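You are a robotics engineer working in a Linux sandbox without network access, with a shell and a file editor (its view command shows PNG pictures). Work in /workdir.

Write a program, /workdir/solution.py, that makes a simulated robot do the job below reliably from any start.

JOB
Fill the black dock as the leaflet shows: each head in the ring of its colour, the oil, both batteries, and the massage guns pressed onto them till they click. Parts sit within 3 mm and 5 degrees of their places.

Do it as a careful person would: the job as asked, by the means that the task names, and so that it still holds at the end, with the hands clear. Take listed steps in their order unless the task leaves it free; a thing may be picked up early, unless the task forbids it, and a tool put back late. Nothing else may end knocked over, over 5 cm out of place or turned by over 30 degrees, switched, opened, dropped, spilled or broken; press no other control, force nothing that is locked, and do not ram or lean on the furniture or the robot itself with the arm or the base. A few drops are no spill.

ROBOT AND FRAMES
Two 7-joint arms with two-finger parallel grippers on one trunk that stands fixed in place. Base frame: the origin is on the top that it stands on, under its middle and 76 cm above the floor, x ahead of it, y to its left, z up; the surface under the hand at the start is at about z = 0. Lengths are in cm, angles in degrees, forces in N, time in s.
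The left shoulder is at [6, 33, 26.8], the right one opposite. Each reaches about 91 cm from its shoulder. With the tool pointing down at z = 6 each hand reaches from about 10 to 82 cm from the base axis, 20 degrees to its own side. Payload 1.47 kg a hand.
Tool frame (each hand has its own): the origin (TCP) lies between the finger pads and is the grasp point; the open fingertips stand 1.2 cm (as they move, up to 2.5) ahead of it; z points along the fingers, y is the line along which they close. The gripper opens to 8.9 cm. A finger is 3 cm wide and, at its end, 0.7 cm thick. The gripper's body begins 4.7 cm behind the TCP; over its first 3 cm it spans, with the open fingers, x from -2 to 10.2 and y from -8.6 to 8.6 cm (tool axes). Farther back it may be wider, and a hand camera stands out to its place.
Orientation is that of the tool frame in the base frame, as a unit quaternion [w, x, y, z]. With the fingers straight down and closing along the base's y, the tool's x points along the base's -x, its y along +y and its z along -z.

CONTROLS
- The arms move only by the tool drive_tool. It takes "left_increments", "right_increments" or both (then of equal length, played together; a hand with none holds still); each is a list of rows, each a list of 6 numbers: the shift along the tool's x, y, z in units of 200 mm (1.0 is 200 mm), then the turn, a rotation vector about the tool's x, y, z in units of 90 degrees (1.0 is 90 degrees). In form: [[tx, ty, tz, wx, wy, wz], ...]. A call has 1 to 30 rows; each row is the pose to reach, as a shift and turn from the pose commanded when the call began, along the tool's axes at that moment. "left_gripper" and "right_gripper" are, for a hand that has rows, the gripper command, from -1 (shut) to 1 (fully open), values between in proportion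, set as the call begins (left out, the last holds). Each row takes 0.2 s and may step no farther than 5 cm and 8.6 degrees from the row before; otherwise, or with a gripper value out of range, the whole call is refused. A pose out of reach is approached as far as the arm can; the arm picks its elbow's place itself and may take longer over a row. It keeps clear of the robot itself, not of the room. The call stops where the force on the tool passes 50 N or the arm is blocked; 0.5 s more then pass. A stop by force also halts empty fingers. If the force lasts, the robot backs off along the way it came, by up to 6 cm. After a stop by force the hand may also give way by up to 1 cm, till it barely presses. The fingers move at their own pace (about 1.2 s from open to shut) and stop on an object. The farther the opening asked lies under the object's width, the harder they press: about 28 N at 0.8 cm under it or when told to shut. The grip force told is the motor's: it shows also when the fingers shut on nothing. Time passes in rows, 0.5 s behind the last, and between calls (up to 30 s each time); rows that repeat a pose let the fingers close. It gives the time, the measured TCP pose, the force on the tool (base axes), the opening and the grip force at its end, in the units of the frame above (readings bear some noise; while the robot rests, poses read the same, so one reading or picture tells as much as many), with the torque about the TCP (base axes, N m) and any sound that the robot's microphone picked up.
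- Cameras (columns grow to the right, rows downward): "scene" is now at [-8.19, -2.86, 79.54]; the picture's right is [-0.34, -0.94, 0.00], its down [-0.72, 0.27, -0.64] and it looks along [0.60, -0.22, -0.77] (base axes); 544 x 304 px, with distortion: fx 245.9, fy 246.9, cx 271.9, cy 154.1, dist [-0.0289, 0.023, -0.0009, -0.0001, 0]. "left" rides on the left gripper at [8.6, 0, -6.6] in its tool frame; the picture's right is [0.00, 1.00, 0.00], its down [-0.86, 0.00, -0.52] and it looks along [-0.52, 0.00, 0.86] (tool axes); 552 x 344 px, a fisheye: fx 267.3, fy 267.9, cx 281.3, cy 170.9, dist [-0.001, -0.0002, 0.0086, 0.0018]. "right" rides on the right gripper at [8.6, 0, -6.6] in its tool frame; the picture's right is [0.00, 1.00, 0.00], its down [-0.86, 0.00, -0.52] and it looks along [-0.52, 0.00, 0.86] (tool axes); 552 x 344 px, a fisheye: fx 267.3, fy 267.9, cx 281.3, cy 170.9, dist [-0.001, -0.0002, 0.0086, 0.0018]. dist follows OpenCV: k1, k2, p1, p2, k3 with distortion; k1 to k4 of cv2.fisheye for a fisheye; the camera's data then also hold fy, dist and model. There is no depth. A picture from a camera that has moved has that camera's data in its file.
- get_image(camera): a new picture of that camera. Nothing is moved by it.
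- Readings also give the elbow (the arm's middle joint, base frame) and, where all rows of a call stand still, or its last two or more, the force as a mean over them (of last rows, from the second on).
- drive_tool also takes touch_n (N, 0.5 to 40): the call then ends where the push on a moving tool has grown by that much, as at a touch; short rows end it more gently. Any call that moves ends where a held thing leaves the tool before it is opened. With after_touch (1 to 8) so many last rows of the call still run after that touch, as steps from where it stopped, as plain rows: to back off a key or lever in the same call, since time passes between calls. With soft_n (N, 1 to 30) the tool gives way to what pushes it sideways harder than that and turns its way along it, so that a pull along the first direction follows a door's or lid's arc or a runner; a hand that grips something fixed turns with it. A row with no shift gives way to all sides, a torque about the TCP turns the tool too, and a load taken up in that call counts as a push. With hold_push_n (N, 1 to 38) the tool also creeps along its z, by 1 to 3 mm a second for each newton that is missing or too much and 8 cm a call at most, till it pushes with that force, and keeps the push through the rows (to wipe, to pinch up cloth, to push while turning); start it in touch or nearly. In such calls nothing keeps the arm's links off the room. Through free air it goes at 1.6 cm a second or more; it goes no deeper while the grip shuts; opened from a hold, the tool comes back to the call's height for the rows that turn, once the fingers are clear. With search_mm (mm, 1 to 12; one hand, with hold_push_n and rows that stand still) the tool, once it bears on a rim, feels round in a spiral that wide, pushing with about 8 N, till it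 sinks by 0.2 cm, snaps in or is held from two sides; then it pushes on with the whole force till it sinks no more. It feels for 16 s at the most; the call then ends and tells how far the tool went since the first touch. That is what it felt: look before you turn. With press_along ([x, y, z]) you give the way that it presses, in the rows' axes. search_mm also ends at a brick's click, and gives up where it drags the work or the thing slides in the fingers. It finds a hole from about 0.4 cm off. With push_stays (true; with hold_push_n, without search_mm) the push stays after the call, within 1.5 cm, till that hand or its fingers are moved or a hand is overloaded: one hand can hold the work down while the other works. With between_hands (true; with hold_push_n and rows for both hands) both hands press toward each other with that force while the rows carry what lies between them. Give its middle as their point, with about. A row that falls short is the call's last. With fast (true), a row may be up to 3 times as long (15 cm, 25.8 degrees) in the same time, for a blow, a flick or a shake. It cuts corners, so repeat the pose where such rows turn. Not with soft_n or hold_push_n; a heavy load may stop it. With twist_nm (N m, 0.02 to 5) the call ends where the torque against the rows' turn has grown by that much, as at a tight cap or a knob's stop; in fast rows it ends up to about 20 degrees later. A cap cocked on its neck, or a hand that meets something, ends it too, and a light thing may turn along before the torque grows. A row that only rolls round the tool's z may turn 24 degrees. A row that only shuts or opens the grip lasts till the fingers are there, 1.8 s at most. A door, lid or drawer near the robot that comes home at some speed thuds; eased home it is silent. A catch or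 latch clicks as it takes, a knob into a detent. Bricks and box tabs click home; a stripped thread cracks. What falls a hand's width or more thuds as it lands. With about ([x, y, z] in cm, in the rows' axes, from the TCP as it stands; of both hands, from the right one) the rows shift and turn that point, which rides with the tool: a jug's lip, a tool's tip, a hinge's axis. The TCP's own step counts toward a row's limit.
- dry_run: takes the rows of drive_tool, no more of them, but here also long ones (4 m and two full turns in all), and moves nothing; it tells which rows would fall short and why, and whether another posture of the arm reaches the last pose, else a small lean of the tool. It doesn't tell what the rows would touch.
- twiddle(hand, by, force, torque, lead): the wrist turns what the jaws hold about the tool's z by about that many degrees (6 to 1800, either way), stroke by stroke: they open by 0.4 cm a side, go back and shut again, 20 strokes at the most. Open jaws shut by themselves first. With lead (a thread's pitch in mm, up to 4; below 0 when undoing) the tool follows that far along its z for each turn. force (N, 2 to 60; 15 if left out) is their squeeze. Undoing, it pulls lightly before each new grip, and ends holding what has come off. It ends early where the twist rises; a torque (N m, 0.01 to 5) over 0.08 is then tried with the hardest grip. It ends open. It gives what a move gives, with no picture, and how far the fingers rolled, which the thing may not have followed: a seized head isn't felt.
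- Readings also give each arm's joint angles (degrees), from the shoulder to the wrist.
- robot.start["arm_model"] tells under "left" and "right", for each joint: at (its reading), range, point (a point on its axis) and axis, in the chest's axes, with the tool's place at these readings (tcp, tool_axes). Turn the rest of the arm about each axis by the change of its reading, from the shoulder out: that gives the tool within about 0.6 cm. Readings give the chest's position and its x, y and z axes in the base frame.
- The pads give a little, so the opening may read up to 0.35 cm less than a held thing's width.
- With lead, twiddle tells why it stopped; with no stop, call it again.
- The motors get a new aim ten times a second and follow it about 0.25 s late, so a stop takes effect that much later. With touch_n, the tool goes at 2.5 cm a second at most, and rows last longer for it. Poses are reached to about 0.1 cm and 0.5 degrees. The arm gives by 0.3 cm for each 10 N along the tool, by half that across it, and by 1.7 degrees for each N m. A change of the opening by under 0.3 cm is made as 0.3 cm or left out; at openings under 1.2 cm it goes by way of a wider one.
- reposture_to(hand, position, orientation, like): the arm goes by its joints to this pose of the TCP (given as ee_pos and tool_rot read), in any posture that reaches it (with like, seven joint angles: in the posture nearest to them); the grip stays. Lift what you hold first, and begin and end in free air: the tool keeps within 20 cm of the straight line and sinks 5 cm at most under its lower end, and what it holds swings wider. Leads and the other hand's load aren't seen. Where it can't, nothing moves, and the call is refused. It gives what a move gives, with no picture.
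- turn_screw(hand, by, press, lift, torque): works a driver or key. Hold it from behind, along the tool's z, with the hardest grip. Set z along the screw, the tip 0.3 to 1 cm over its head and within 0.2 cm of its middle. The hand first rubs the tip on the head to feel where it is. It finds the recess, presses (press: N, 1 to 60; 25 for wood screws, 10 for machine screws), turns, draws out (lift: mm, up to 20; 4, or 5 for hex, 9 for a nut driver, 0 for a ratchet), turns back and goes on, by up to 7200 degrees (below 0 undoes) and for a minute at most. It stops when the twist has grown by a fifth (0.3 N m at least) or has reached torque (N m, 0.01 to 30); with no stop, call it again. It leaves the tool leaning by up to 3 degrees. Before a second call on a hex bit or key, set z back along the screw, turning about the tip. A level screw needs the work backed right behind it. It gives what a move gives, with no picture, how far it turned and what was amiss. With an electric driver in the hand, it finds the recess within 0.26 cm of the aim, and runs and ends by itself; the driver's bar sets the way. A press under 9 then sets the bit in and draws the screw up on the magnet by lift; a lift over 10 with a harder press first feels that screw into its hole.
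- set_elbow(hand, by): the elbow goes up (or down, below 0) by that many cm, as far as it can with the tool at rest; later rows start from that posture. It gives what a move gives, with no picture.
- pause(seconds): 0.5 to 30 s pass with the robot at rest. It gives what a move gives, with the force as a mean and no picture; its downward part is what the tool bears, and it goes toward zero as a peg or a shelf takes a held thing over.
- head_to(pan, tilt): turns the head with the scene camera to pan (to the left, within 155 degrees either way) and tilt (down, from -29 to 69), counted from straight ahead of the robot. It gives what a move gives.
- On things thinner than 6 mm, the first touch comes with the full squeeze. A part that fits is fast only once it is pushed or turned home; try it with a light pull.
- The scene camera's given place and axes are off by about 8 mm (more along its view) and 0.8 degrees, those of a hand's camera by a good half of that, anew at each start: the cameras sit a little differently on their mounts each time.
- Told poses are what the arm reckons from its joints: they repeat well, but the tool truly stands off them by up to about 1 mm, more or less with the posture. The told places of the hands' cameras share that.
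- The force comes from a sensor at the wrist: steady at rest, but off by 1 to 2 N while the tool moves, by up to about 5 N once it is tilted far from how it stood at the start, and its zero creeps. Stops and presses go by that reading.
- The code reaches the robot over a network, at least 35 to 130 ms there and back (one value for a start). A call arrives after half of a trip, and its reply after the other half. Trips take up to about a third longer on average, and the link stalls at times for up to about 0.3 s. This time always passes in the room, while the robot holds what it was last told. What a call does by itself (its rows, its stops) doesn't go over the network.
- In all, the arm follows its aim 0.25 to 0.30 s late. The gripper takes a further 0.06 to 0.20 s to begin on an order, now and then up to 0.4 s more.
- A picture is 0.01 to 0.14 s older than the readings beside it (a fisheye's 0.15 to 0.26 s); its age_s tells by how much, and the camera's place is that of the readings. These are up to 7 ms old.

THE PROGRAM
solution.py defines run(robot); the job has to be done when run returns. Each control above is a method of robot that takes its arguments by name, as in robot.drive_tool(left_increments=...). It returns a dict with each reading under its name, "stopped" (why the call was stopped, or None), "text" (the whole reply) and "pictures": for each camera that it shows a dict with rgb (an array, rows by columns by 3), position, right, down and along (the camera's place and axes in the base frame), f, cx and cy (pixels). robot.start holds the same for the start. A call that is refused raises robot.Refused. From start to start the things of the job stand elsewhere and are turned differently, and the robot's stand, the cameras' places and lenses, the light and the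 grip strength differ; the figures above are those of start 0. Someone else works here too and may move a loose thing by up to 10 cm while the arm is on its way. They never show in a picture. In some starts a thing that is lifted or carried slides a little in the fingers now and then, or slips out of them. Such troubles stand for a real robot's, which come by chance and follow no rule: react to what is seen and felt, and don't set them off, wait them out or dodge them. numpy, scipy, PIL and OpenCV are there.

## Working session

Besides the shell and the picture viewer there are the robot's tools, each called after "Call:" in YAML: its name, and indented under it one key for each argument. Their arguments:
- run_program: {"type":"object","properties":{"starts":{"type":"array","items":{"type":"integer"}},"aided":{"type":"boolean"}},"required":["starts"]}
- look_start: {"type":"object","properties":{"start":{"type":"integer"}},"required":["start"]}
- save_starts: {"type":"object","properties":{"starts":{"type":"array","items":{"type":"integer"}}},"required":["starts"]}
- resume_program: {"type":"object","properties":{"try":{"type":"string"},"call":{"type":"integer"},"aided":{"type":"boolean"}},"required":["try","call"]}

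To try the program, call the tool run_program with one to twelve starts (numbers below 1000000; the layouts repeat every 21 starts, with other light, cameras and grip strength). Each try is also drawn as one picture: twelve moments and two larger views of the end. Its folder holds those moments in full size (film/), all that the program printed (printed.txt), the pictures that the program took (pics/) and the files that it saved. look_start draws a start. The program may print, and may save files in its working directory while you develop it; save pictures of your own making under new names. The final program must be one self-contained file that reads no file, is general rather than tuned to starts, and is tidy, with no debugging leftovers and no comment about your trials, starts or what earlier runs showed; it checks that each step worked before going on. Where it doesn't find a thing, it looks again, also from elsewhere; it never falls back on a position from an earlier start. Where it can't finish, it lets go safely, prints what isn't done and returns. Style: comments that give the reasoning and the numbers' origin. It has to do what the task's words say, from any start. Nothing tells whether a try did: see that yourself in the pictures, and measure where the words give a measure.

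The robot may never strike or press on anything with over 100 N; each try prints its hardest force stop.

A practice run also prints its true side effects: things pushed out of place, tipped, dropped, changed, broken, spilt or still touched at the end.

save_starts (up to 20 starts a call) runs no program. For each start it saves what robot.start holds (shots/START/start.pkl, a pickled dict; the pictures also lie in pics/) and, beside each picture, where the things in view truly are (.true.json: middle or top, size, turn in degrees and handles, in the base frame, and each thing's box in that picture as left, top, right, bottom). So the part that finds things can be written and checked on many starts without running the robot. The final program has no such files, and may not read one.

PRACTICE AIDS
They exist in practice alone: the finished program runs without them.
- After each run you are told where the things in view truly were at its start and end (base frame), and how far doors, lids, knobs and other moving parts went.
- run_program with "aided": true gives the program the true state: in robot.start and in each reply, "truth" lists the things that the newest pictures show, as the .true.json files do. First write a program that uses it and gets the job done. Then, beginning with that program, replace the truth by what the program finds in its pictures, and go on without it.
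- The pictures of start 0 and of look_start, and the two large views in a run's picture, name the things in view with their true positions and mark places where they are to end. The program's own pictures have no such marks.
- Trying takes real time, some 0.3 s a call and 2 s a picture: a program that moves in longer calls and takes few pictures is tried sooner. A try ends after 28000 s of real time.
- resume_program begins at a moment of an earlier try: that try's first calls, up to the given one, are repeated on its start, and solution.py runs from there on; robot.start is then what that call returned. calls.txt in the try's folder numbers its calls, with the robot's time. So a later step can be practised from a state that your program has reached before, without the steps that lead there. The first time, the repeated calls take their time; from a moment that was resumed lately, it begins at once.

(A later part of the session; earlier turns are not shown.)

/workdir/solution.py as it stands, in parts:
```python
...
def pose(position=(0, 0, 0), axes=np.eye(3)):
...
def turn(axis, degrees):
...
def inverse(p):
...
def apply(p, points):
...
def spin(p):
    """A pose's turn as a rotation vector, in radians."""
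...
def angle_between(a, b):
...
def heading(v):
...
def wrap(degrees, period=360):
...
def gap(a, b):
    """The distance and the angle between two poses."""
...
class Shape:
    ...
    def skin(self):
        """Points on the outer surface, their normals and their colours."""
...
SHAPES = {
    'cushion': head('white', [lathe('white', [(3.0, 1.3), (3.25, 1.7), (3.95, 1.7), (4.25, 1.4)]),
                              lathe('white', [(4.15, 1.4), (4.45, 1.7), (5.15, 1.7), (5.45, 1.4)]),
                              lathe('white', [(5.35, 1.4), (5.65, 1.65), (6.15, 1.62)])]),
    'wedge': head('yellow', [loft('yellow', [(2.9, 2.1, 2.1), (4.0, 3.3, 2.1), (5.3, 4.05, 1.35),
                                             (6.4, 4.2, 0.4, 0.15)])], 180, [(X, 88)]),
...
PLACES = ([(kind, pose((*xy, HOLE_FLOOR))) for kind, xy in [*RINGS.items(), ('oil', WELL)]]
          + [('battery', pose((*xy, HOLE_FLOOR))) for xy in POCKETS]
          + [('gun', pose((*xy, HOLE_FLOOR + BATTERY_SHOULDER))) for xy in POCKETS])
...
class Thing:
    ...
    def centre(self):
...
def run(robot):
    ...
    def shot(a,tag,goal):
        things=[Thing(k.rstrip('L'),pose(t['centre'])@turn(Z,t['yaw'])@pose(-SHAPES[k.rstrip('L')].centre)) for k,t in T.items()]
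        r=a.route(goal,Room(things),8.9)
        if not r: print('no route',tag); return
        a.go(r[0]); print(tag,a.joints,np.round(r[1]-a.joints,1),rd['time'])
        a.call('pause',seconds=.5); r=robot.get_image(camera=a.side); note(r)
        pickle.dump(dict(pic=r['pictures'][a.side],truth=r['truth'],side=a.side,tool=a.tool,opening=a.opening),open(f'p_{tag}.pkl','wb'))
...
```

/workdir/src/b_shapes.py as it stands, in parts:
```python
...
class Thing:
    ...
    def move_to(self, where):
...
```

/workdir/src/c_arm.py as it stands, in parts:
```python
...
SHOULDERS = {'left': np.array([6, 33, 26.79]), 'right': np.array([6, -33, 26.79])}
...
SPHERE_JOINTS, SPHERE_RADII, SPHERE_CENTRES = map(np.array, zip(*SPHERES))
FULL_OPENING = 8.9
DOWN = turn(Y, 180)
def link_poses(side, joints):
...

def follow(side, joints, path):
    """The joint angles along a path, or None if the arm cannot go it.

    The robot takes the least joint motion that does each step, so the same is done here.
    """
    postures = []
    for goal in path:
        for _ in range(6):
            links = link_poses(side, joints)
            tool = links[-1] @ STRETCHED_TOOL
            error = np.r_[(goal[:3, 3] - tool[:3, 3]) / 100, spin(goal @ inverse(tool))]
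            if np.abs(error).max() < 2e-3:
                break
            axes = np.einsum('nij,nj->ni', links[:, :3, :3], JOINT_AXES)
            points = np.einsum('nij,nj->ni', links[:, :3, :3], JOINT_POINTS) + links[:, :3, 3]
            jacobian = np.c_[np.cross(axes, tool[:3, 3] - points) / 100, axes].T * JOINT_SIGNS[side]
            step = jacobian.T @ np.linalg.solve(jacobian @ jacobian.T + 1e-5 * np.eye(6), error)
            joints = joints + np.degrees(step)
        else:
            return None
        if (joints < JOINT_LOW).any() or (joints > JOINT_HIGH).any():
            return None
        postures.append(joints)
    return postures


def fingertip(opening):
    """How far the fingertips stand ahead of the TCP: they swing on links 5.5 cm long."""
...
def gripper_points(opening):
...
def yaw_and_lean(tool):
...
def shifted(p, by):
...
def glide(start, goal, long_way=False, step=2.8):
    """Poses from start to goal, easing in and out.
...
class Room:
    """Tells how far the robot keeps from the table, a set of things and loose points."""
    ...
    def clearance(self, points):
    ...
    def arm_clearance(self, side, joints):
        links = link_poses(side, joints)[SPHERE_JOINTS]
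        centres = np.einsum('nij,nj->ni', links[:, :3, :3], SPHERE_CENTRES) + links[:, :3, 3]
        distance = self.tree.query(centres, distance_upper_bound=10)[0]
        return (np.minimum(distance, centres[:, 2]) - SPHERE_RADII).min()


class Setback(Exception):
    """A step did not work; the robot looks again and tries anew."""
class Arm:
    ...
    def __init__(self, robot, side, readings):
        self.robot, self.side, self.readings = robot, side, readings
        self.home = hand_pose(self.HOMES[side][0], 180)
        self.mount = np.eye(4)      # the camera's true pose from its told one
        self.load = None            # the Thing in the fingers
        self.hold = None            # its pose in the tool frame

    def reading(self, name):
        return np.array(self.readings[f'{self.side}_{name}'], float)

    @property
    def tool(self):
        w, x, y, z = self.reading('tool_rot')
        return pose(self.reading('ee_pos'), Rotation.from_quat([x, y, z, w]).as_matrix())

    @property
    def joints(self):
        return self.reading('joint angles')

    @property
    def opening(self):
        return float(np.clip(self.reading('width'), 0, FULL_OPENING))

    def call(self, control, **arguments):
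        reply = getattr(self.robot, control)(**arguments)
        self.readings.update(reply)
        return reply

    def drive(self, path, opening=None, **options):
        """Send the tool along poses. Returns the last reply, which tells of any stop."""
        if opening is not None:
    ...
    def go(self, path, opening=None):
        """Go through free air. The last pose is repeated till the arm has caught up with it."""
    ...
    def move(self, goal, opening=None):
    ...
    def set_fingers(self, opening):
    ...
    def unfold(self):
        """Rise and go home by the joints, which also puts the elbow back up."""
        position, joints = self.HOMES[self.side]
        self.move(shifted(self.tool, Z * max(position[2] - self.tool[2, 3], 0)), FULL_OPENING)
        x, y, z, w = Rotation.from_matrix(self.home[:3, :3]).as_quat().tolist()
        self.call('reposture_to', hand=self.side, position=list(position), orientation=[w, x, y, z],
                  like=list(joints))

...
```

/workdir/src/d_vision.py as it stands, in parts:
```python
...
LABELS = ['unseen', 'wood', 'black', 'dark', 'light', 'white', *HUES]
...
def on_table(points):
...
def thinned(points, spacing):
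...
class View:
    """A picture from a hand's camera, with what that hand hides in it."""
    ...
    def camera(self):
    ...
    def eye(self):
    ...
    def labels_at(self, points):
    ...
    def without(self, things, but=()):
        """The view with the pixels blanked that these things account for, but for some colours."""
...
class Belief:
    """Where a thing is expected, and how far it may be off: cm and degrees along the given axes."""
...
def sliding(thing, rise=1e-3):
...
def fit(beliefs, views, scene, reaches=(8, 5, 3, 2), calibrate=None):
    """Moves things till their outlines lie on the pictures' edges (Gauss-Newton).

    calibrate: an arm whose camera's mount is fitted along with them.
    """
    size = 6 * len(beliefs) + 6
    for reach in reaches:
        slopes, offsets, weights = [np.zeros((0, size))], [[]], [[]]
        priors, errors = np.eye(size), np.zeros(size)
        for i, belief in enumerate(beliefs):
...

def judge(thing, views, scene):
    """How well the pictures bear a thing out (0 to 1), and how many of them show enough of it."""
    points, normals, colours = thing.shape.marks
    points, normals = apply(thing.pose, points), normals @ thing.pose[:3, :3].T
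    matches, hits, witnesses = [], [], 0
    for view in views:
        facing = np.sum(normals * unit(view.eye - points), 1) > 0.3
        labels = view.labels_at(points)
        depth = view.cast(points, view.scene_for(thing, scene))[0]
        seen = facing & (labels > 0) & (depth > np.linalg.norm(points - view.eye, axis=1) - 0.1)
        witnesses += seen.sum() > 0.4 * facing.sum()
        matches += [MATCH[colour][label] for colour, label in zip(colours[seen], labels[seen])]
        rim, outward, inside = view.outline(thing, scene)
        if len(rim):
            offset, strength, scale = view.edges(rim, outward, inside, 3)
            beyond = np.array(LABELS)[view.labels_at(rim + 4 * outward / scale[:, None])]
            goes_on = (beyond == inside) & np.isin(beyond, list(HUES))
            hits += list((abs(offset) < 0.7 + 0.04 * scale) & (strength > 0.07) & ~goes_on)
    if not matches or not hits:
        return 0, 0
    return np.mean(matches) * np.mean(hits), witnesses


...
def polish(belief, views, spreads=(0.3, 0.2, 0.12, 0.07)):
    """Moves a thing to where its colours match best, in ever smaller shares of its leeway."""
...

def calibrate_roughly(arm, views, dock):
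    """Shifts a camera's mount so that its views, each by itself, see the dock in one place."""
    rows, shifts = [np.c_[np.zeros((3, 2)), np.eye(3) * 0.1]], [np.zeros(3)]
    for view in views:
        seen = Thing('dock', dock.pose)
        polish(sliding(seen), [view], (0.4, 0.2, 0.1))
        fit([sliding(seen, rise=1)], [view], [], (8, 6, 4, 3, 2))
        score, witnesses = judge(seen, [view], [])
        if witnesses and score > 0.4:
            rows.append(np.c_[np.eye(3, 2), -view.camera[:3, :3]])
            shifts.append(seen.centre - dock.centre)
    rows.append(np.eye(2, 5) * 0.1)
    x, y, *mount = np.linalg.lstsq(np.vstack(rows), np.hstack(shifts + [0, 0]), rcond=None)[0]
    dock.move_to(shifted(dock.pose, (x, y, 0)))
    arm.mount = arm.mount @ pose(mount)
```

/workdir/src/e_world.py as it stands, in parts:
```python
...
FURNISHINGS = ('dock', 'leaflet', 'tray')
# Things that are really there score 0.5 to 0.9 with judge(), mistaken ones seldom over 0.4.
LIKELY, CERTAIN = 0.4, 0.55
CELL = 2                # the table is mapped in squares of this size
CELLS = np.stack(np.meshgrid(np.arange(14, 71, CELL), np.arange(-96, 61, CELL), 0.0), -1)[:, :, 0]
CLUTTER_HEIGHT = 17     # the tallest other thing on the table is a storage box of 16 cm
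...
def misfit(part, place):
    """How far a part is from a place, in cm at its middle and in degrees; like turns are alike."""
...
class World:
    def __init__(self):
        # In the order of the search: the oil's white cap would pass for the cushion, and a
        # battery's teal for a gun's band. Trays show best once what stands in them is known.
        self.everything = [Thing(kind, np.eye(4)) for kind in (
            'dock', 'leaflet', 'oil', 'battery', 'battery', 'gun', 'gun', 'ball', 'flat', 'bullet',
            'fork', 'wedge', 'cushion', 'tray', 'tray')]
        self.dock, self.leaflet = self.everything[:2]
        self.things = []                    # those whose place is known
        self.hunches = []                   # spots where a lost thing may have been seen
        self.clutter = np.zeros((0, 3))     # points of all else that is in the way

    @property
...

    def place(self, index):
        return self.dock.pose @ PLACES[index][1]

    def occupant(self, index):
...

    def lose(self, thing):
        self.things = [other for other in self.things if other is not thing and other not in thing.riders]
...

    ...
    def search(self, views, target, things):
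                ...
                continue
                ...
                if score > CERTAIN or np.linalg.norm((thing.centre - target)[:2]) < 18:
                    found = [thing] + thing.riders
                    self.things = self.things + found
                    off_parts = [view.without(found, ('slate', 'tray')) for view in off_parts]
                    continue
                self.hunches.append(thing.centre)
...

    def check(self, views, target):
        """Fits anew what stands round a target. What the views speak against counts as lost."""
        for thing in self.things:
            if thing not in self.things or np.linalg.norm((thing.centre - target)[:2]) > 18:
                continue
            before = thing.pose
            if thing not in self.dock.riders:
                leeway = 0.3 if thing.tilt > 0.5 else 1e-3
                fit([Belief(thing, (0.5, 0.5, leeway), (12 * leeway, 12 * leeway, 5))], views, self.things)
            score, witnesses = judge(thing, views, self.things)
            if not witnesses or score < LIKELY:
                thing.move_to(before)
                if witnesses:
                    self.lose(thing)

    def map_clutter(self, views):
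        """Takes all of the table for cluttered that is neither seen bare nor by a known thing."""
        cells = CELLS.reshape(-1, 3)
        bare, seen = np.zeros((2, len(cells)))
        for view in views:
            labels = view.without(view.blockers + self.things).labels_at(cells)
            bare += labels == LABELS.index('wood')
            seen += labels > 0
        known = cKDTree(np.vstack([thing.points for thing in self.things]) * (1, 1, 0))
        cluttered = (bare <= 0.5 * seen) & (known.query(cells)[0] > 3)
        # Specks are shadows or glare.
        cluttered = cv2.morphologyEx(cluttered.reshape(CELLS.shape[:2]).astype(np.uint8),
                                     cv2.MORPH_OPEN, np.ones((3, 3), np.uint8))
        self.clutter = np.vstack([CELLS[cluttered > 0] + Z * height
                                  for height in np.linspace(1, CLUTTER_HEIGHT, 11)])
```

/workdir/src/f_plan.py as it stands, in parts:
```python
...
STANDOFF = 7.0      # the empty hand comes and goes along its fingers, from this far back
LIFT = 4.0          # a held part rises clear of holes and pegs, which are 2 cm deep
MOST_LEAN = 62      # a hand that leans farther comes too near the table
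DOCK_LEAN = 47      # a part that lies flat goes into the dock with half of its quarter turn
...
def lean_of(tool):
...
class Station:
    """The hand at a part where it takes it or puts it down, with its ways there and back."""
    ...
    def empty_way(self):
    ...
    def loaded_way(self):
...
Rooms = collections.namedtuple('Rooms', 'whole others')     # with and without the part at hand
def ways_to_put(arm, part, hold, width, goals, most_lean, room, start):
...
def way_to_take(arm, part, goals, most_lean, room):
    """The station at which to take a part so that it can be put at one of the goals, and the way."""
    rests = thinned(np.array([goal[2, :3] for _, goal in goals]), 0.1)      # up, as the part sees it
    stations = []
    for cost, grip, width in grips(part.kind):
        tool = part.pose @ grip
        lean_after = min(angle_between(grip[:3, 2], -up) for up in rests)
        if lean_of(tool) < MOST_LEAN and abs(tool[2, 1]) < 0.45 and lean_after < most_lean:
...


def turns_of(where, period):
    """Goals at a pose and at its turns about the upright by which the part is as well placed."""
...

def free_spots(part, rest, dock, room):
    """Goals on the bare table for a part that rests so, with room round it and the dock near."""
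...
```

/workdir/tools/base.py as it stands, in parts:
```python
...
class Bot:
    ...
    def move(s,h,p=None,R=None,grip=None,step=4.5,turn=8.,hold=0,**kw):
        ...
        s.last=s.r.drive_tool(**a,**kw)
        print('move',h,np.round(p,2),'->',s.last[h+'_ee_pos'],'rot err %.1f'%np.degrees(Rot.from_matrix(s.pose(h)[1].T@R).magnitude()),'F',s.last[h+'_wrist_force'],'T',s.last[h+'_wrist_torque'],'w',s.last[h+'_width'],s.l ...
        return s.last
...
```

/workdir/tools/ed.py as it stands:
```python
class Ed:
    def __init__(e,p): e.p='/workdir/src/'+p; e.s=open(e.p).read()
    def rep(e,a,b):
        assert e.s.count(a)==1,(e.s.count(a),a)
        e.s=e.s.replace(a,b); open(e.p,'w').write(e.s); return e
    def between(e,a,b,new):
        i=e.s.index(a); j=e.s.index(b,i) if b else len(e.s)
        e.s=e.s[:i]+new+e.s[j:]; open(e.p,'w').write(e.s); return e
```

View /workdir/v/a.png

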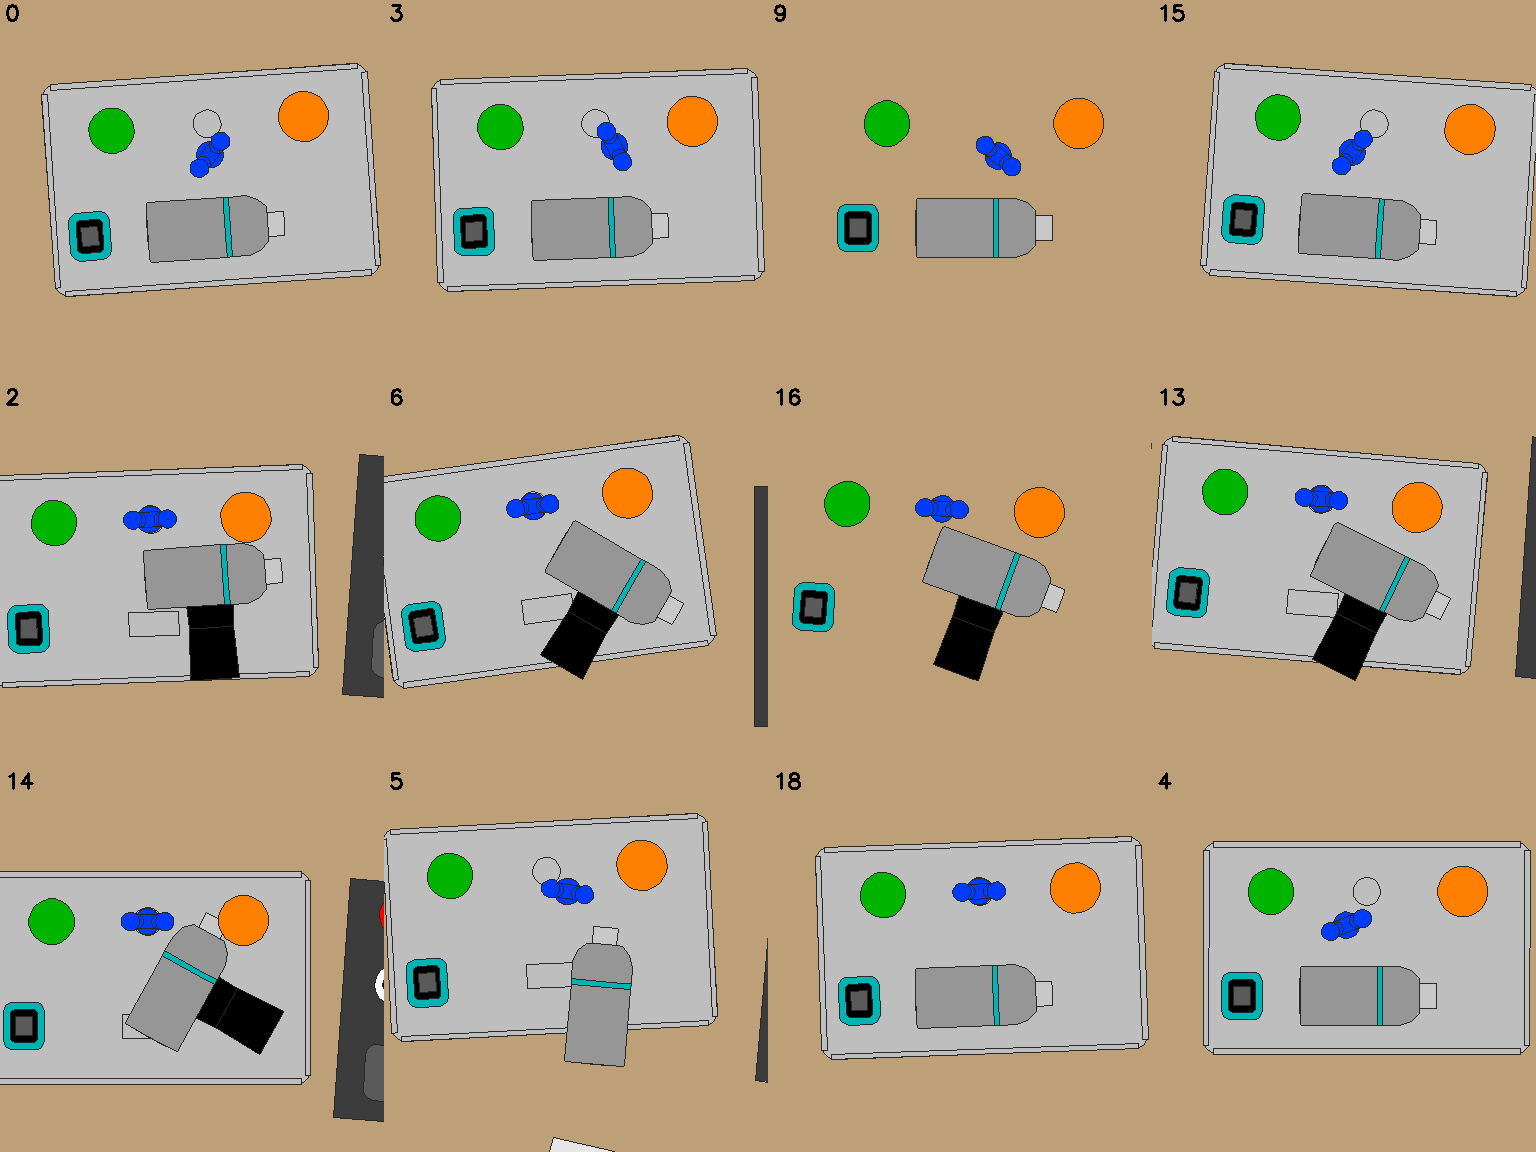

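```bash
cd /workdir; cat > src/g_job.py <<'E'


# ---------------------------------------------------------------------------------------------
# The job. Each step is chosen afresh from what is known to be where, so that after any upset
# (a thing moved, a part slipped) the robot only has to look again and carry on.
# ---------------------------------------------------------------------------------------------

CAMERA = np.array([8.6, 0, -6.6])   # a hand's camera in the tool frame
CAMERA_PITCH = 31.1                 # it looks this far inward from the fingers' direction
OVER_ALL_PARTS = 19                 # a gun in the dock reaches up to 17.4 cm
# Views from high up, as target and pitch: they need no knowledge of what stands on the table.
OVERVIEWS = [((56, -30, 0), 5), ((32, -12, 5), 40), ((56, -5, 0), 0), ((34, -25, 5), 32)]
# Three close views cover some 36 cm of the table; these spots cover it all, the middle first.
SEARCH_SPOTS = [(60, -50, 3), (60, 4, 3), (58, -23, 3), (58, -76, 3), (58, 30, 3),
                (40, -48, 3), (40, 16, 3), (42, -16, 3), (36, -76, 3)]
PATIENCE = 30                       # steps spent on one place before it is given up
TOUCH = 4                           # N; twice the error of the force's reading in motion
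HARDEST_PRESS = 45                  # N; no push fit needs more, and the arm stops at 50


def viewpoint(target, distance, bearing, pitch, yaw):
    """The tool pose whose camera looks at a target from that bearing, so far off straight down."""
    return (pose(target) @ turn(Z, bearing) @ turn(Y, pitch) @ pose(Z * distance)
            @ turn(Z, yaw - bearing) @ turn(Y, CAMERA_PITCH) @ DOWN @ pose(-CAMERA))


class Job:
    def __init__(self, robot):
        readings = dict(robot.start)
        self.arms = [Arm(robot, side, readings) for side in ('right', 'left')]
        self.arm = self.arms[0]             # the one at work; the other waits at its home
        self.upsets = (Setback, robot.Refused)
        self.world = World()
        self.views = []                     # all that were taken in searching
        self.missing = []                   # what a whole search has not turned up
        self.clicked = set()                # the places whose guns were heard to click
        self.steps = collections.Counter()  # spent on each place
        self.inspected = False

    # Getting about

    def use(self, arm):
        if arm is not self.arm:
            self.go_home()
            self.arm = arm

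    def rooms(self, arm, part=None):
        other = next(other for other in self.arms if other is not arm)
        points, things = np.vstack([self.world.clutter, other.bulk_at_home]), self.world.things
        return Rooms(Room(things, points), Room([thing for thing in things if thing is not part], points))

    def go_to_any(self, goals, lowest=0):
        """Goes to the first of the goals at which hand and load are clear and over that height."""
        arm, room = self.arm, self.rooms(self.arm).whole
        load = apply(arm.hold, arm.load.shape.skin[0]) if arm.load else np.zeros((0, 3))
        for goal in filter(arm.reaches, goals):
            points = apply(goal, np.vstack([gripper_points(arm.opening), load]))
            if points[:, 2].min() > lowest and room.clearance(points) > 1.5:
                route = arm.route([goal], room, arm.opening, load)
                if route:
                    arm.go(route[0])
                    return True
        return False

    def go_home(self):
        self.go_to_any([self.arm.home])
        self.arm.unfold()

    def recover(self):
        """Backs away from whatever the hand is at, and notes whether it still has its load."""
        arm = self.arm
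        if arm.load and arm.opening < arm.width - 1:
            arm.load.pose, arm.load = arm.tool @ arm.hold, None
        if arm.tool[2, 3] < OVER_ALL_PARTS + LIFT:
            away = Z * LIFT if arm.load else -arm.tool[:3, 2] * STANDOFF
            arm.drive(glide(arm.tool, shifted(arm.tool, away)))
        if not arm.load:
            arm.set_fingers(FULL_OPENING)

    # Looking

    def look(self):
        """A picture, once the arm has come to rest. Measures how a load sits in the fingers."""
        arm = self.arm
        arm.call('pause', seconds=0.5)
        view = View(arm.call('get_image', camera=arm.side)['pictures'][arm.side], arm)
        if arm.load:
            if arm.opening < arm.width - 1:
                raise Setback(f'the {arm.load.kind} has slipped out')
            measure_hold(view, self.world.things)
        return view

    def views_of(self, target):
        """Pictures of a spot from both sides and from above; later ones from other directions."""
        outward = heading(target - SHOULDERS[self.arm.side])
        twist = (0, 20, -20)[len(self.views) // 20 % 3]
        views = []
        for side, pitch in ((-80, 27), (0, 8), (80, 27)):
            # Turning the hand along calibrates best. Far out it must point outward instead, and
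            # farther still it must keep to the near side.
            if self.go_to_any([viewpoint(target, distance, outward + twist + side * round_by, pitch,
                                         outward + 180 + side * along)
                               for round_by, along in ((1, 1), (1, 0.5), (1, 0), (1.6, 0))
                               for distance in (28, 31, 35, 40)], OVER_ALL_PARTS):
                views.append(self.look())
        self.views += views
        return views

    def glance(self, target):
        """Checks by one picture that all is as believed round a target. Tells whether it is."""
        known = len(self.world.things)
        self.world.check([self.look()], target)
        return len(self.world.things) == known

    def get_bearings(self):
        """Finds the dock, and the leaflet that the arms have to keep clear of."""
        world = self.world
        for target, pitch in OVERVIEWS:
            if world.dock in world.lost or world.leaflet in world.lost:
                if self.go_to_any([viewpoint(target, 44, 0, pitch, 180)]):
                    self.views.append(self.look())
                    world.search(self.views[-1:], target, [world.dock, world.leaflet])
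        if world.dock in world.lost:
            raise Setback('the dock is not to be seen')

    def calibrate(self):
        """Finds from views of the dock how the camera truly sits on the hand."""
        arm, world, dock = self.arm, self.world, self.world.dock
        if dock in world.lost:
            self.get_bearings()
        # The first camera has to place the dock as well; the second finds it placed.
        leeway = 0.05 if self.arms[0].calibrated else 2
        views = self.views_of(dock.centre)
        calibrate_roughly(arm, views, dock, leeway)
        fit([Belief(dock, (leeway, leeway, 1e-3), (1e-3, 1e-3, 7 * leeway))], views, world.things,
            (6, 4, 3, 2), arm)
        scores = [judge(dock, [view], world.things)[0] for view in views]
        arm.calibrated = min(scores, default=0) > LIKELY
        if not arm.calibrated:
            arm.mount = np.eye(4)
            world.lose(dock)
            self.use(self.arms[0])
            raise Setback('the views of the dock disagree')

    @property
    def lost(self):
        return [thing for thing in self.world.lost if thing is not self.arm.load]

    def survey(self):
        """Seeks what is lost: where it was last seen or may have been glimpsed, then all over."""
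        world, visited = self.world, []
        spots = [thing.centre for thing in self.lost] + SEARCH_SPOTS
        while spots and any(thing is not world.leaflet for thing in self.lost):
            spot = np.array([*(world.hunches or spots).pop(0)[:2], 3])
            if on_table(spot[None])[0] and all(np.linalg.norm(spot - seen) > 8 for seen in visited):
                visited.append(spot)
                views = self.views_of(spot)
                if views:
                    world.check(views, spot)
                    world.search(views, spot, self.lost)
        self.missing, world.hunches = self.lost, []
        if not len(world.cluttered):
            world.map_clutter(self.views)

    def inspect(self):
        """Measures all parts in the dock. Those that sit wrong are taken up again."""
        views = self.views_of(self.world.dock.centre)
        self.world.check(views, self.world.dock.centre)
        self.inspected = True

    # Handling

    @property
    def undone(self):
        return [index for index, (kind, _) in enumerate(PLACES)
                if not self.world.occupant(index) or (kind == 'gun' and index not in self.clicked)]

    @property
    def task(self):
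        """The place to work on, or None. A gun needs its battery, which comes two places earlier."""
        undone = self.undone
        return next((index for index in undone if self.steps[index] < PATIENCE
                     and not (PLACES[index][0] == 'gun' and index - 2 in undone)), None)

    def goal_sets(self, part, room):
        """Where a part might go, and how far the hand may lean there, the best first.

        A part that cannot go straight to its place is stood on the table to be gripped anew. If
        it cannot even be stood up, it is laid down the way in which that is easiest next time.
        """
        if self.task is not None and PLACES[self.task][0] == part.kind:
            yield turns_of(self.world.place(self.task), part.shape.period), DOCK_LEAN
        yield free_spots(part, False, self.world.dock, room), MOST_LEAN
        if part.tilt > 20:
            yield free_spots(part, True, self.world.dock, room), MOST_LEAN

    def fetch(self, kind):
        """Takes a part of that kind or, if none can be got at, the neighbour that hems it in."""
        loose = self.world.loose_parts
        parts = sorted((part for part in loose if part.kind == kind),
                       key=lambda part: part.tilt + abs(part.centre[1] - SHOULDERS['right'][1]) / 10)
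        gaps = {other: parts[0].distance(other.points).min() for other in loose if other is not parts[0]}
        for part in parts + sorted((other for other in gaps if gaps[other] < 8), key=gaps.get):
            for goals, most_lean in self.goal_sets(part, self.rooms(self.arm, part)):
                for arm in self.arms:
                    plan = way_to_take(arm, part, goals, most_lean, self.rooms(arm, part))
                    if plan:
                        self.use(arm)
                        return arm.calibrated and self.take(*plan)
        self.go_home()
        self.world.lose(parts[0])
        raise Setback(f'no way to take the {kind}')

    def take(self, station, path):
        arm, part, world = self.arm, station.part, self.world
        arm.go(path, station.opening)
        if not self.glance(part.centre) or gap(part.pose, station.where)[0] > 0.35:
            return
        station = Station(part, part.pose, station.hold, station.width, taking=True)
        world.lose(part)
        arm.move(station.empty_way[-1])
        if arm.feel(station.tool, 1.5 * TOUCH) > 0.4:
            raise Setback(f'the fingers met something short of the {part.kind}')
        arm.set_fingers(0)
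        if abs(arm.opening - station.width) > 0.6:
            arm.set_fingers(station.opening)
            raise Setback(f'the fingers missed the {part.kind}')
        arm.load, arm.hold, arm.width = part, station.hold, arm.opening
        arm.go(glide(arm.tool, station.loaded_way[-1], step=0.5))
        self.look()

    def put(self):
        arm, part, world = self.arm, self.arm.load, self.world
        room = self.rooms(arm)
        for goals, most_lean in self.goal_sets(part, room):
            for station, path, _ in ways_to_put(arm, part, arm.hold, arm.width, goals, most_lean, room,
                                                (arm.tool, arm.joints)):
                docking = most_lean == DOCK_LEAN
                in_dock = inverse(world.dock.pose) @ station.where
                arm.go(path)
                if not self.glance(station.where[:3, 3]):
                    return
                where = world.dock.pose @ in_dock if docking else station.where
                shift, turned = gap(where @ inverse(arm.hold), station.tool)
                if shift < 0.6 and turned < 5:      # otherwise the plan no longer holds
                    self.lower(Station(part, where, arm.hold, arm.width, taking=False), docking)
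                return
        self.go_home()
        raise Setback(f'no way to put down the {part.kind}')

    def lower(self, station, docking):
        """Lowers the load till it bears, lets go and looks at it."""
        arm, part, world = self.arm, station.part, self.world
        arm.move(station.loaded_way[-1])
        # Slow rows keep the touch light. On a hole's rim a part would stop 1.7 cm or more short.
        if arm.feel(shifted(station.tool, -0.3 * Z), TOUCH, step=0.15) > 1.3:
            raise Setback(f'the {part.kind} did not go down')
        arm.set_fingers(station.opening)
        arm.load, part.pose = None, station.where
        world.add(part, docking)
        self.inspected = False
        arm.move(arm.tool @ pose(-Z * STANDOFF))
        self.glance(part.centre)

    def press(self, index):
        """Presses a gun home with the shut fingertips; in a grip it would slide first."""
        arm, world = self.arm, self.world

        def over_gun(height, yaw):
            return world.place(index) @ pose(Z * (SHAPES['gun'].height + fingertip(0) + height)) @ turn(Z, yaw) @ DOWN

        arm.set_fingers(0)
        # At 0 and 180 degrees the fingertips' long side lies across the barrel.
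        yaw = next((yaw for yaw in (0, 180, 30, 210, -30, 150) if self.go_to_any([over_gun(4, yaw)])), None)
        if yaw is None:
            self.go_home()
            self.use(next(other for other in self.arms if other is not arm))
            raise Setback('no way to press a gun')
        if not self.glance(world.occupant(index).centre):
            return
        arm.move(over_gun(4, yaw))
        unloaded = arm.reading('wrist_force')
        if abs(arm.feel(over_gun(-0.6, yaw), TOUCH, step=0.2) - 0.6) > 0.8:
            world.lose(world.occupant(index))
            raise Setback('a gun is not at its height')
        line = arm.tool[:3, 3]
        for _ in range(10):
            force = arm.reading('wrist_force') - unloaded
            if index in self.clicked or force[2] > HARDEST_PRESS - 2:
                break
            # The arm gives by 0.03 cm for each N along the tool and by half that across it. It
            # also bends aside under the push, which would drag the dock if it were not undone.
            step = line - arm.tool[:3, 3] + 0.015 * force
            step[2] = -0.03 * min(7, HARDEST_PRESS - force[2])
            if arm.drive([shifted(arm.tool, step)] * 3).get('heard') == 'snap':
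                self.clicked.add(index)
        arm.drive(glide(arm.tool, shifted(arm.tool, Z * 5), step=0.5))
        arm.set_fingers(FULL_OPENING)

    def step(self):
        """Does the next thing that needs doing. Tells whether there was any."""
        task, world = self.task, self.world
        self.steps[task] += 1
        if not self.arm.calibrated:
            self.calibrate()
        elif any(thing not in self.missing for thing in self.lost):
            self.survey()
        elif task is not None and world.dock in self.lost:
            self.steps[task] += PATIENCE // 3
            self.missing = []
        elif self.arm.load:
            self.put()
        elif task is None:
            if self.inspected:
                return False
            self.inspect()
        elif world.occupant(task):
            self.press(task)
        elif any(part.kind == PLACES[task][0] for part in world.loose_parts):
            self.fetch(PLACES[task][0])
        else:
            self.steps[task] += PATIENCE // 3
            self.missing = []
        return True

    def work(self):
        for arm in reversed(self.arms):
            arm.unfold()
        while self.steps[None] < PATIENCE:
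            try:
                if not self.step():
                    break
            except self.upsets as upset:
                print(f'Looking again: {upset}')
                self.recover()
        self.go_home()


def run(robot):
    job = Job(robot)
    job.work()
    undone = [PLACES[index][0] for index in job.undone]
    print('Not done: ' + ', '.join(undone) if undone else 'The dock is filled and both guns have clicked.')
E
cat > /tmp/e.py <<'E'
exec(open('/workdir/tools/ed.py').read())
a=Ed('c_arm.py')
a.rep("""        self.mount = np.eye(4)      # the camera's true pose from its told one
        self.load = None            # the Thing in the fingers
        self.hold = None            # its pose in the tool frame
""","""        self.mount = np.eye(4)      # the camera's true pose from its told one
        self.calibrated = False
        self.load = None            # the Thing in the fingers
        self.hold = None            # its pose in the tool frame
        self.width = None           # the opening at which the fingers met it

    @functools.cached_property
    def bulk_at_home(self):
        centres = housings(self.side, np.array(self.HOMES[self.side][1]))
        return np.vstack([apply(self.home, gripper_points(FULL_OPENING)[::10])]
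                         + [centres + np.outer(SPHERE_RADII, way) for way in (X, -X, Y, -Y, -Z)])
""")
a.rep('''def follow(side, joints, path):''','''def housings(side, joints):
    links = link_poses(side, joints)[SPHERE_JOINTS]
    return np.einsum('nij,nj->ni', links[:, :3, :3], SPHERE_CENTRES) + links[:, :3, 3]


def follow(side, joints, path):''')
a.rep("""        links = link_poses(side, joints)[SPHERE_JOINTS]
        centres = np.einsum('nij,nj->ni', links[:, :3, :3], SPHERE_CENTRES) + links[:, :3, 3]
        distance =""","""        centres = housings(side, joints)
        distance =""")
a.rep("""        self.move(shifted(self.tool, Z * max(position[2] - self.tool[2, 3], 0)), FULL_OPENING)
""","""        self.drive(glide(self.tool, shifted(self.tool, Z * max(position[2] - self.tool[2, 3], 0))),
                   None if self.load else FULL_OPENING)
""")
v=Ed('d_vision.py')
v.between("def calibrate_roughly",None,'''def calibrate_roughly(arm, views, dock, leeway):
    """Shifts a camera's mount so that its views, each by itself, see the dock in one place."""
    rows, shifts = [np.diag(0.1 / np.array([leeway, leeway, 1, 1, 1]))], [np.zeros(5)]
    for view in views:
        seen = Thing('dock', dock.pose)
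        polish(sliding(seen), [view], (0.4, 0.2, 0.1))
        fit([sliding(seen, rise=1)], [view], [], (8, 6, 4, 3, 2))
        score, witnesses = judge(seen, [view], [])
        if witnesses and score > LIKELY:
            rows.append(np.c_[np.eye(3, 2), -view.camera[:3, :3]])
            shifts.append(seen.centre - dock.centre)
    x, y, *mount = np.linalg.lstsq(np.vstack(rows), np.hstack(shifts), rcond=None)[0]
    dock.move_to(shifted(dock.pose, (x, y, 0)))
    arm.mount = arm.mount @ pose(mount)


def measure_hold(view, scene):
    """Fits the load anew. Between the pads it can slide and swing, but hardly move across them."""
    arm, part = view.arm, view.arm.load
    between_pads, best = apply(inverse(arm.hold), Z), (LIKELY, view.tool @ arm.hold)
    for leeway, handicap in ((1, 0), (4, 0.08)):    # the second try is for a part that has slid
        part.pose = view.tool @ arm.hold
        belief = Belief(part, (0.25 * leeway, 0.08, 0.25 * leeway), (2 * leeway, 4 * leeway, 2 * leeway),
                        view.tool[:3, :3], between_pads)
        if leeway > 1:
            polish(belief, [view], (0.8, 0.5, 0.3, 0.2, 0.1))
        fit([belief], [view], scene)
        best = max(best, (judge(part, [view], scene)[0] - handicap, part.pose), key=lambda trial: trial[0])
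    part.pose = view.blockers[1].pose = best[1]
    arm.hold = inverse(view.tool) @ part.pose
''')
v.rep('''def judge(thing, views, scene):''','''# Things that are really there score 0.5 to 0.9, mistaken ones seldom over 0.4.
LIKELY, CERTAIN = 0.4, 0.55


def judge(thing, views, scene):''')
w=Ed('e_world.py')
w.rep("""# Things that are really there score 0.5 to 0.9 with judge(), mistaken ones seldom over 0.4.
LIKELY, CERTAIN = 0.4, 0.55
""","")
w.rep("""        self.clutter = np.zeros((0, 3))     # points of all else that is in the way
""","""        self.cluttered = np.zeros((0, 3))   # the cells that other things take up
""")
w.rep('''    def place(self, index):''','''    @property
    def clutter(self):
        """Points of all else that is in the way, but for where a known thing has come to be."""
        cells = self.cluttered
        if len(cells):
            cells = cells[self.footprints.query(cells)[0] > 6]
        return np.vstack([cells + Z * height for height in np.linspace(1, CLUTTER_HEIGHT, 11)])

    @property
    def footprints(self):
        return cKDTree(np.vstack([thing.points[::4] * (1, 1, 0) for thing in self.things] + [np.zeros(3)]))

    def place(self, index):''')
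w.rep('''    def lose(self, thing):''','''    def add(self, thing, docked=False):
        self.things = self.things + [thing] + thing.riders
        if docked:
            self.dock.riders = self.dock.riders + [thing]

    def seated(self, part):
        """Is it in a place of its own? The job's 0.3 cm and 5 degrees, and 0.1 cm of error in seeing."""
        misfits = [misfit(part, self.place(index)) for index in range(len(PLACES)) if PLACES[index][0] == part.kind]
        return self.dock in self.things and any(shift < 0.4 and angle < 5 for shift, angle in misfits)

    def lose(self, thing):''')
w.rep('''                    found = [thing] + thing.riders
                    self.things = self.things + found
                    off_parts = [view.without(found, ('slate', 'tray')) for view in off_parts]
''','''                    self.add(thing, self.seated(thing))
                    off_parts = [view.without([thing] + thing.riders, ('slate', 'tray')) for view in off_parts]
''')
w.between("    def check(self",None,'''    def check(self, views, target):
        """Fits anew what stands round a target. What the views speak against counts as lost."""
        for thing in self.things:
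            if (thing not in self.things or thing is self.leaflet
                    or np.linalg.norm((thing.centre - target)[:2]) > 18):
                continue
            before, docked = thing.pose, thing in self.dock.riders
            if docked:
                belief = Belief(thing, (0.15, 0.15, 0.15), (3, 3, 3))
            else:
                leeway = 0.3 if thing.tilt > 0.5 else 1e-3
                belief = Belief(thing, (0.5, 0.5, leeway), (12 * leeway, 12 * leeway, 5))
            fit([belief], views, self.things)
            score, witnesses = judge(thing, views, self.things)
            wrong = score < LIKELY or (docked and not self.seated(thing))
            if docked or wrong or not witnesses:
                thing.move_to(before)
            if wrong and witnesses:
                self.lose(thing)

    def map_clutter(self, views):
        """Takes all of the table for cluttered that is neither seen bare nor by a known thing."""
        cells = CELLS.reshape(-1, 3)
        bare, seen = np.zeros((2, len(cells)))
        for view in views:
            labels = view.without(view.blockers + self.things).labels_at(cells)
            bare += labels == LABELS.index('wood')
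            seen += labels > 0
        cluttered = (bare <= 0.5 * seen) & (self.footprints.query(cells)[0] > 3)
        # Specks are shadows or glare.
        cluttered = cv2.morphologyEx(cluttered.reshape(CELLS.shape[:2]).astype(np.uint8),
                                     cv2.MORPH_OPEN, np.ones((3, 3), np.uint8))
        self.cluttered = CELLS[cluttered > 0]
''')
p=Ed('f_plan.py')
p.between("def free_spots",None,'''def free_spots(part, lying, dock, room):
    """Goals on the bare table, with room round them and the dock near.

    A lying part is stood up most easily if its top points at the shoulder.
    """
    shape, shoulder = part.shape, SHOULDERS['right']
    cells = CELLS[::2, ::2].reshape(-1, 3)
    reach = np.linalg.norm((cells - shoulder)[:, :2], axis=1)
    cells = cells[(reach > 35) & (reach < 63) & (cells[:, 0] < 64)]
    space = np.min([room.others.tree.query(cells + Z * height)[0] for height in (1, 8, 15)], axis=0)
    cost = (np.linalg.norm(cells - part.centre, axis=1) + np.linalg.norm(cells - dock.centre, axis=1)
            - 6 * np.minimum(space, 11))
    spots = [i for i in np.argsort(cost) if space[i] > shape.radius + 1][:8]
    rests = [np.eye(4)]
    if lying:
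        rests = [rest @ turn(Z, roll) for rest in shape.rests if abs(rest[2, 2]) < 0.5
                 for roll in range(0, 360, shape.period or 45)]
    goals = []
    for rest, i in itertools.product(rests, spots):
        middle = apply(rest, shape.centre) * (1, 1, 0) + Z * apply(rest, shape.corners)[:, 2].min()
        for _, goal in turns_of(pose(cells[i]), 30):
            goal = goal @ pose(-middle) @ rest
            if not lying or angle_between(goal[:3, 2] * (1, 1, 0), (shoulder - cells[i]) * (1, 1, 0)) < 50:
                goals.append((cost[i] - cost[spots[0]], goal))
    return goals
''')
p.rep("""    rests = thinned(np.array([goal[2, :3] for _, goal in goals]), 0.1)      # up, as the part sees it
""","""    ups = thinned(np.reshape([goal[2, :3] for _, goal in goals], (-1, 3)), 0.1)     # as the part sees them
""")
p.rep("lean_after = min(angle_between(grip[:3, 2], -up) for up in rests)","lean_after = min((angle_between(grip[:3, 2], -up) for up in ups), default=180)")
E
python /tmp/e.py
cat > tools/wrap.py <<'E'


# ======================= development only =======================
import sys, pickle, time, traceback
np.set_printoptions(precision=2, suppress=True, linewidth=200)
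NAME={'massage gun dock':'dock','massage oil bottle':'oil','gun battery':'battery','massage gun':'gun','massage gun dock leaflet':'leaflet'}
def kind_of(n): return NAME.get(n) or ('tray' if n.endswith('parts tray') else n.split()[0] if n.endswith('massage head') else None)
DEV=dict(n=0,calls=0,job=None,t0=time.time(),truth=[])
def log(*a):
    j=DEV['job']; print('[c%d t%.0f r%.0f]'%(DEV['calls'],j.arm.readings['time'] if j else 0,time.time()-DEV['t0']),*a)
def terr(t,p=None):
    p=t.pose if p is None else p
    c=[u for u in DEV['truth'] if kind_of(u['name'])==t.kind]
    if not c: return ''
    ce=apply(p,t.shape.centre); u=min(c,key=lambda u:np.linalg.norm(np.array(u['centre'])-ce))
    return 'err%s y%.0f t%.0f/%s'%((ce-u['centre']).round(2),wrap(heading(p[:3,0])-u['yaw'],t.shape.period or 1e-9),angle_between(p[:3,2],Z),u.get('tilt'))
_call=Arm.call
def call(self,control,**kw):
    DEV['calls']+=1; r=_call(self,control,**kw)
    if control=='get_image': DEV['pic']=r['pictures'][self.side]; DEV['truth']=r.get('truth') or []
    if r.get('stopped') or r.get('heard'): log('  ',control,'STOP',r.get('stopped'),'HEARD',r.get('heard'),'F',self.reading('wrist_force'),'w',self.opening,self.tool[:3,3])
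    return r
Arm.call=call
_View=View.__init__
def vinit(self,picture,arm):
    _View(self,picture,arm); DEV['n']+=1; self.n=DEV['n']; w=DEV['job'].world
    pickle.dump(dict(pic=picture,truth=DEV['truth'],side=arm.side,tool=arm.tool,opening=arm.opening,joints=arm.joints,mount=arm.mount,load=arm.load.kind if arm.load else None,hold=arm.hold,
        things=[(t.kind,t.pose,t in w.dock.riders) for t in w.things],cluttered=w.cluttered,calls=DEV['calls']),open('p_%03d.pkl'%self.n,'wb'))
View.__init__=vinit
_judge=judge
def judge(thing,views,scene):
    s=_judge(thing,views,scene); f=sys._getframe(1).f_code.co_name
    if f=='check': DEV['chk'].append((thing,s,thing.pose))
    elif f!='trials': DEV.setdefault('j',[]).append('%.2f'%s[0])
    else: thing.best=max(getattr(thing,'best',0),s[0])
    return s
_check=World.check
def check(self,views,target):
    DEV['chk']=[]; before={t:t.pose for t in self.things}; _check(self,views,target)
    log(' check',[v.n for v in views],' | '.join('%s%s %.2f/%d d%.2f a%.1f %s'%('LOST ' if t not in self.things else '',t.kind,*s,np.linalg.norm(apply(p,t.shape.centre)-apply(before[t],t.shape.centre)),gap(p,before[t])[1],terr(t,p) if np.linalg.norm((t.centre-target)[:2])<1 or t.kind=='dock' or t not in self.things or len(views)>1 else '') for t,s,p in DEV['chk'] if s[1]))
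World.check=check
_search=World.search
def search(self,views,target,things):
    before=list(self.things)
    for t in things: t.best=0
    _search(self,views,target,things)
    log(' search',[v.n for v in views],np.round(target),'not:',' '.join('%s %.2f'%(t.kind,t.best) for t in things if t not in self.things),'hunches',np.round(self.hunches).tolist())
    for t in self.things:
        if t not in before and t in things: print('      found %s %.2f'%(t.kind,t.best),t.centre,'yaw %.0f tilt %.0f'%(heading(t.pose[:3,0]),t.tilt),terr(t),'RIDER' if t in self.dock.riders else '')
World.search=search
_mh=measure_hold
def measure_hold(view,scene):
    h=view.arm.hold; DEV['j']=[]; _mh(view,scene); a=view.arm; c=a.load.shape.centre
    log(' hold',view.n,a.load.kind,DEV['j'],'d',apply(a.hold,c)-apply(h,c),'rot',np.degrees(spin(a.hold@inverse(h))).round(1),'w%.2f'%a.opening,terr(a.load))
_feel=Arm.feel
def feel(self,goal,force,**kw):
    r=_feel(self,goal,force,**kw); log(' feel left %.2f'%r,'F',self.reading('wrist_force'),'off',self.tool[:3,3]-goal[:3,3]); return r
Arm.feel=feel
def desc(t): return '%s y%.0f l%.0f'%(t[:3,3].round(1),yaw_and_lean(t)[0],lean_of(t))
def traced(name):
    f=getattr(Job,name)
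    def g(self,*a,**k):
        x=''
        if name in('take','lower'): x='%s %s c%.2f'%(a[0].part.kind,desc(a[0].tool),a[0].clearance(self.rooms(self.arm,a[0].part).others))+(' SPOT' if name=='lower' and not a[1] else '')+' q%s'%self.arm.joints.round()
        if name in('fetch','press'): x=a[0]
        DEV['j']=[]; log(name,self.arm.side[0],x); r=f(self,*a,**k)
        if name=='calibrate': log(' mount',self.arm.mount[:3,3],np.degrees(spin(self.arm.mount)),DEV['j'],terr(self.world.dock))
        return r
    setattr(Job,name,g)
for n_ in 'calibrate get_bearings survey inspect fetch take put lower press recover go_home'.split(): traced(n_)
_drive=Arm.drive
def drive(self,path,opening=None,**o):
    r=_drive(self,path,opening,**o)
    if sys._getframe(1).f_code.co_name=='press': log('   press F',self.reading('wrist_force'),self.tool[:3,3])
    return r
Arm.drive=drive
_init=Job.__init__
def init(self,robot): _init(self,robot); DEV['job']=self
Job.__init__=init
_run=run
def run(robot):
    out=sys.stdout; sys.stdout=open('log.txt','w',buffering=1); DEV.update(n=0,calls=0,t0=time.time())
    try: _run(robot)
    except Exception: traceback.print_exc(file=sys.stdout); traceback.print_exc(file=out)
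    log('end'); sys.stdout.close(); sys.stdout=out
    L=open('log.txt').read().splitlines(); print('\n'.join([l for l in L if l.startswith('Looking')][:8]+L[-2:]))
E
cat > tools/build.sh <<'E'
cd /workdir
if [ "$1" = final ]; then cat src/[a-z]_*.py > solution.py; else cat src/[a-z]_*.py tools/wrap.py > solution.py; fi
python -m py_compile solution.py && python -m pyflakes solution.py 2>/dev/null | head; wc -l solution.py
E
sh tools/build.sh
```

```text
1774 solution.py
```

Call:
run_program:
  starts: [8]
  aided: true

```text
start 8: the program ran to its end; ended at 894 s after 403 calls; force stops 0; side effects: none; picture: runs/015_start8/film.png
truly, at the start (base frame, cm): massage gun dock middle [55.3, -21.8, 1.4], turned 12.0 degrees; ball massage head middle [67.1, -1.1, 3.9], turned 94.0 degrees; flat massage head middle [65.8, 14.9, 3.0], turned 94.0 degrees; bullet massage head middle [66.5, -43.8, 3.8], turned 93.0 degrees; fork massage head middle [66.4, 6.9, 3.6], turned 94.0 degrees; wedge massage head middle [67.4, -59.8, 3.6], turned 93.0 degrees; cushion massage head middle [66.0, -49.4, 3.5], turned 117.0 degrees; massage oil bottle middle [57.7, -41.7, 5.4], turned 93.0 degrees; gun battery middle [58.8, -62.7, 4.1], turned 93.0 degrees; gun battery middle [57.0, 16.6, 4.1], turned 94.0 degrees; massage gun middle [58.2, -52.2, 6.0], turned -177.0 degrees; massage gun middle [57.8, 6.1, 6.0], turned 4.0 degrees; left massage gun parts tray middle [62.2, -52.1, 1.0], turned 93.0 degrees; massage gun dock leaflet middle [23.8, -9.4, 13.3], turned 90.0 degrees; right massage gun parts tray middle [61.8, 6.5, 1.0], turned 94.0 degrees; tee shirt middle [16.4, -51.0, 2.2], its own corners (two of the hem, then the upper outer ends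) [[-9.1, -39.6, 0.3], [-9.0, -55.9, 0.9], [25.4, -60.5, 3.5], [26.5, -40.3, 4.6]], the middle of its top edge [38.5, -51.4, 0.8], 34% lying open
truly, at the end (base frame, cm): massage gun dock middle [55.3, -21.8, 1.4], turned 12.0 degrees; ball massage head middle [49.5, -30.4, 4.3], turned 162.0 degrees; flat massage head middle [56.8, -28.8, 3.4], turned 96.0 degrees; bullet massage head middle [64.1, -27.3, 4.2], turned 89.0 degrees; fork massage head middle [48.3, -24.7, 4.0], turned 11.0 degrees; wedge massage head middle [55.6, -23.1, 4.0], turned 12.0 degrees; cushion massage head middle [62.9, -21.6, 3.9], turned 112.0 degrees; massage oil bottle middle [54.0, -15.8, 5.8], turned 100.0 degrees; gun battery middle [61.5, -14.4, 4.5], turned 12.0 degrees; gun battery middle [46.7, -17.4, 4.5], turned 12.0 degrees; massage gun middle [61.6, -14.9, 11.9], turned 12.0 degrees; massage gun middle [46.8, -17.9, 11.9], turned 12.0 degrees; table box left latch middle [36.3, 37.7, 11.9], turned to 148.0 degrees (shut 0.0, open 150.0); storage box middle [36.0, 55.0, 8.0], turned 91.0 degrees; green t-shirt middle [58.7, 53.0, 3.0], its own corners (two of the hem, then the upper outer ends) [[66.4, 50.9, 0.2], [59.8, 55.9, 0.5], [59.9, 61.6, 0.1], [64.2, 44.1, 0.1]], the middle of its top edge [48.8, 55.5, 0.9], 18% lying open; left massage gun parts tray middle [62.2, -52.1, 1.0], turned 93.0 degrees
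truly, parts that move: table box left latch turns from 0 (shut) to 150 (open) degrees: 148 at the start, 148 to 148 on the way, 148 at the end
Looking again: the bullet did not go down
Looking again: the gun did not go down
Looking again: the gun did not go down
Looking again: the gun did not go down
Looking again: the gun did not go down
The dock is filled and both guns have clicked.
[c403 t894 r803] end
```

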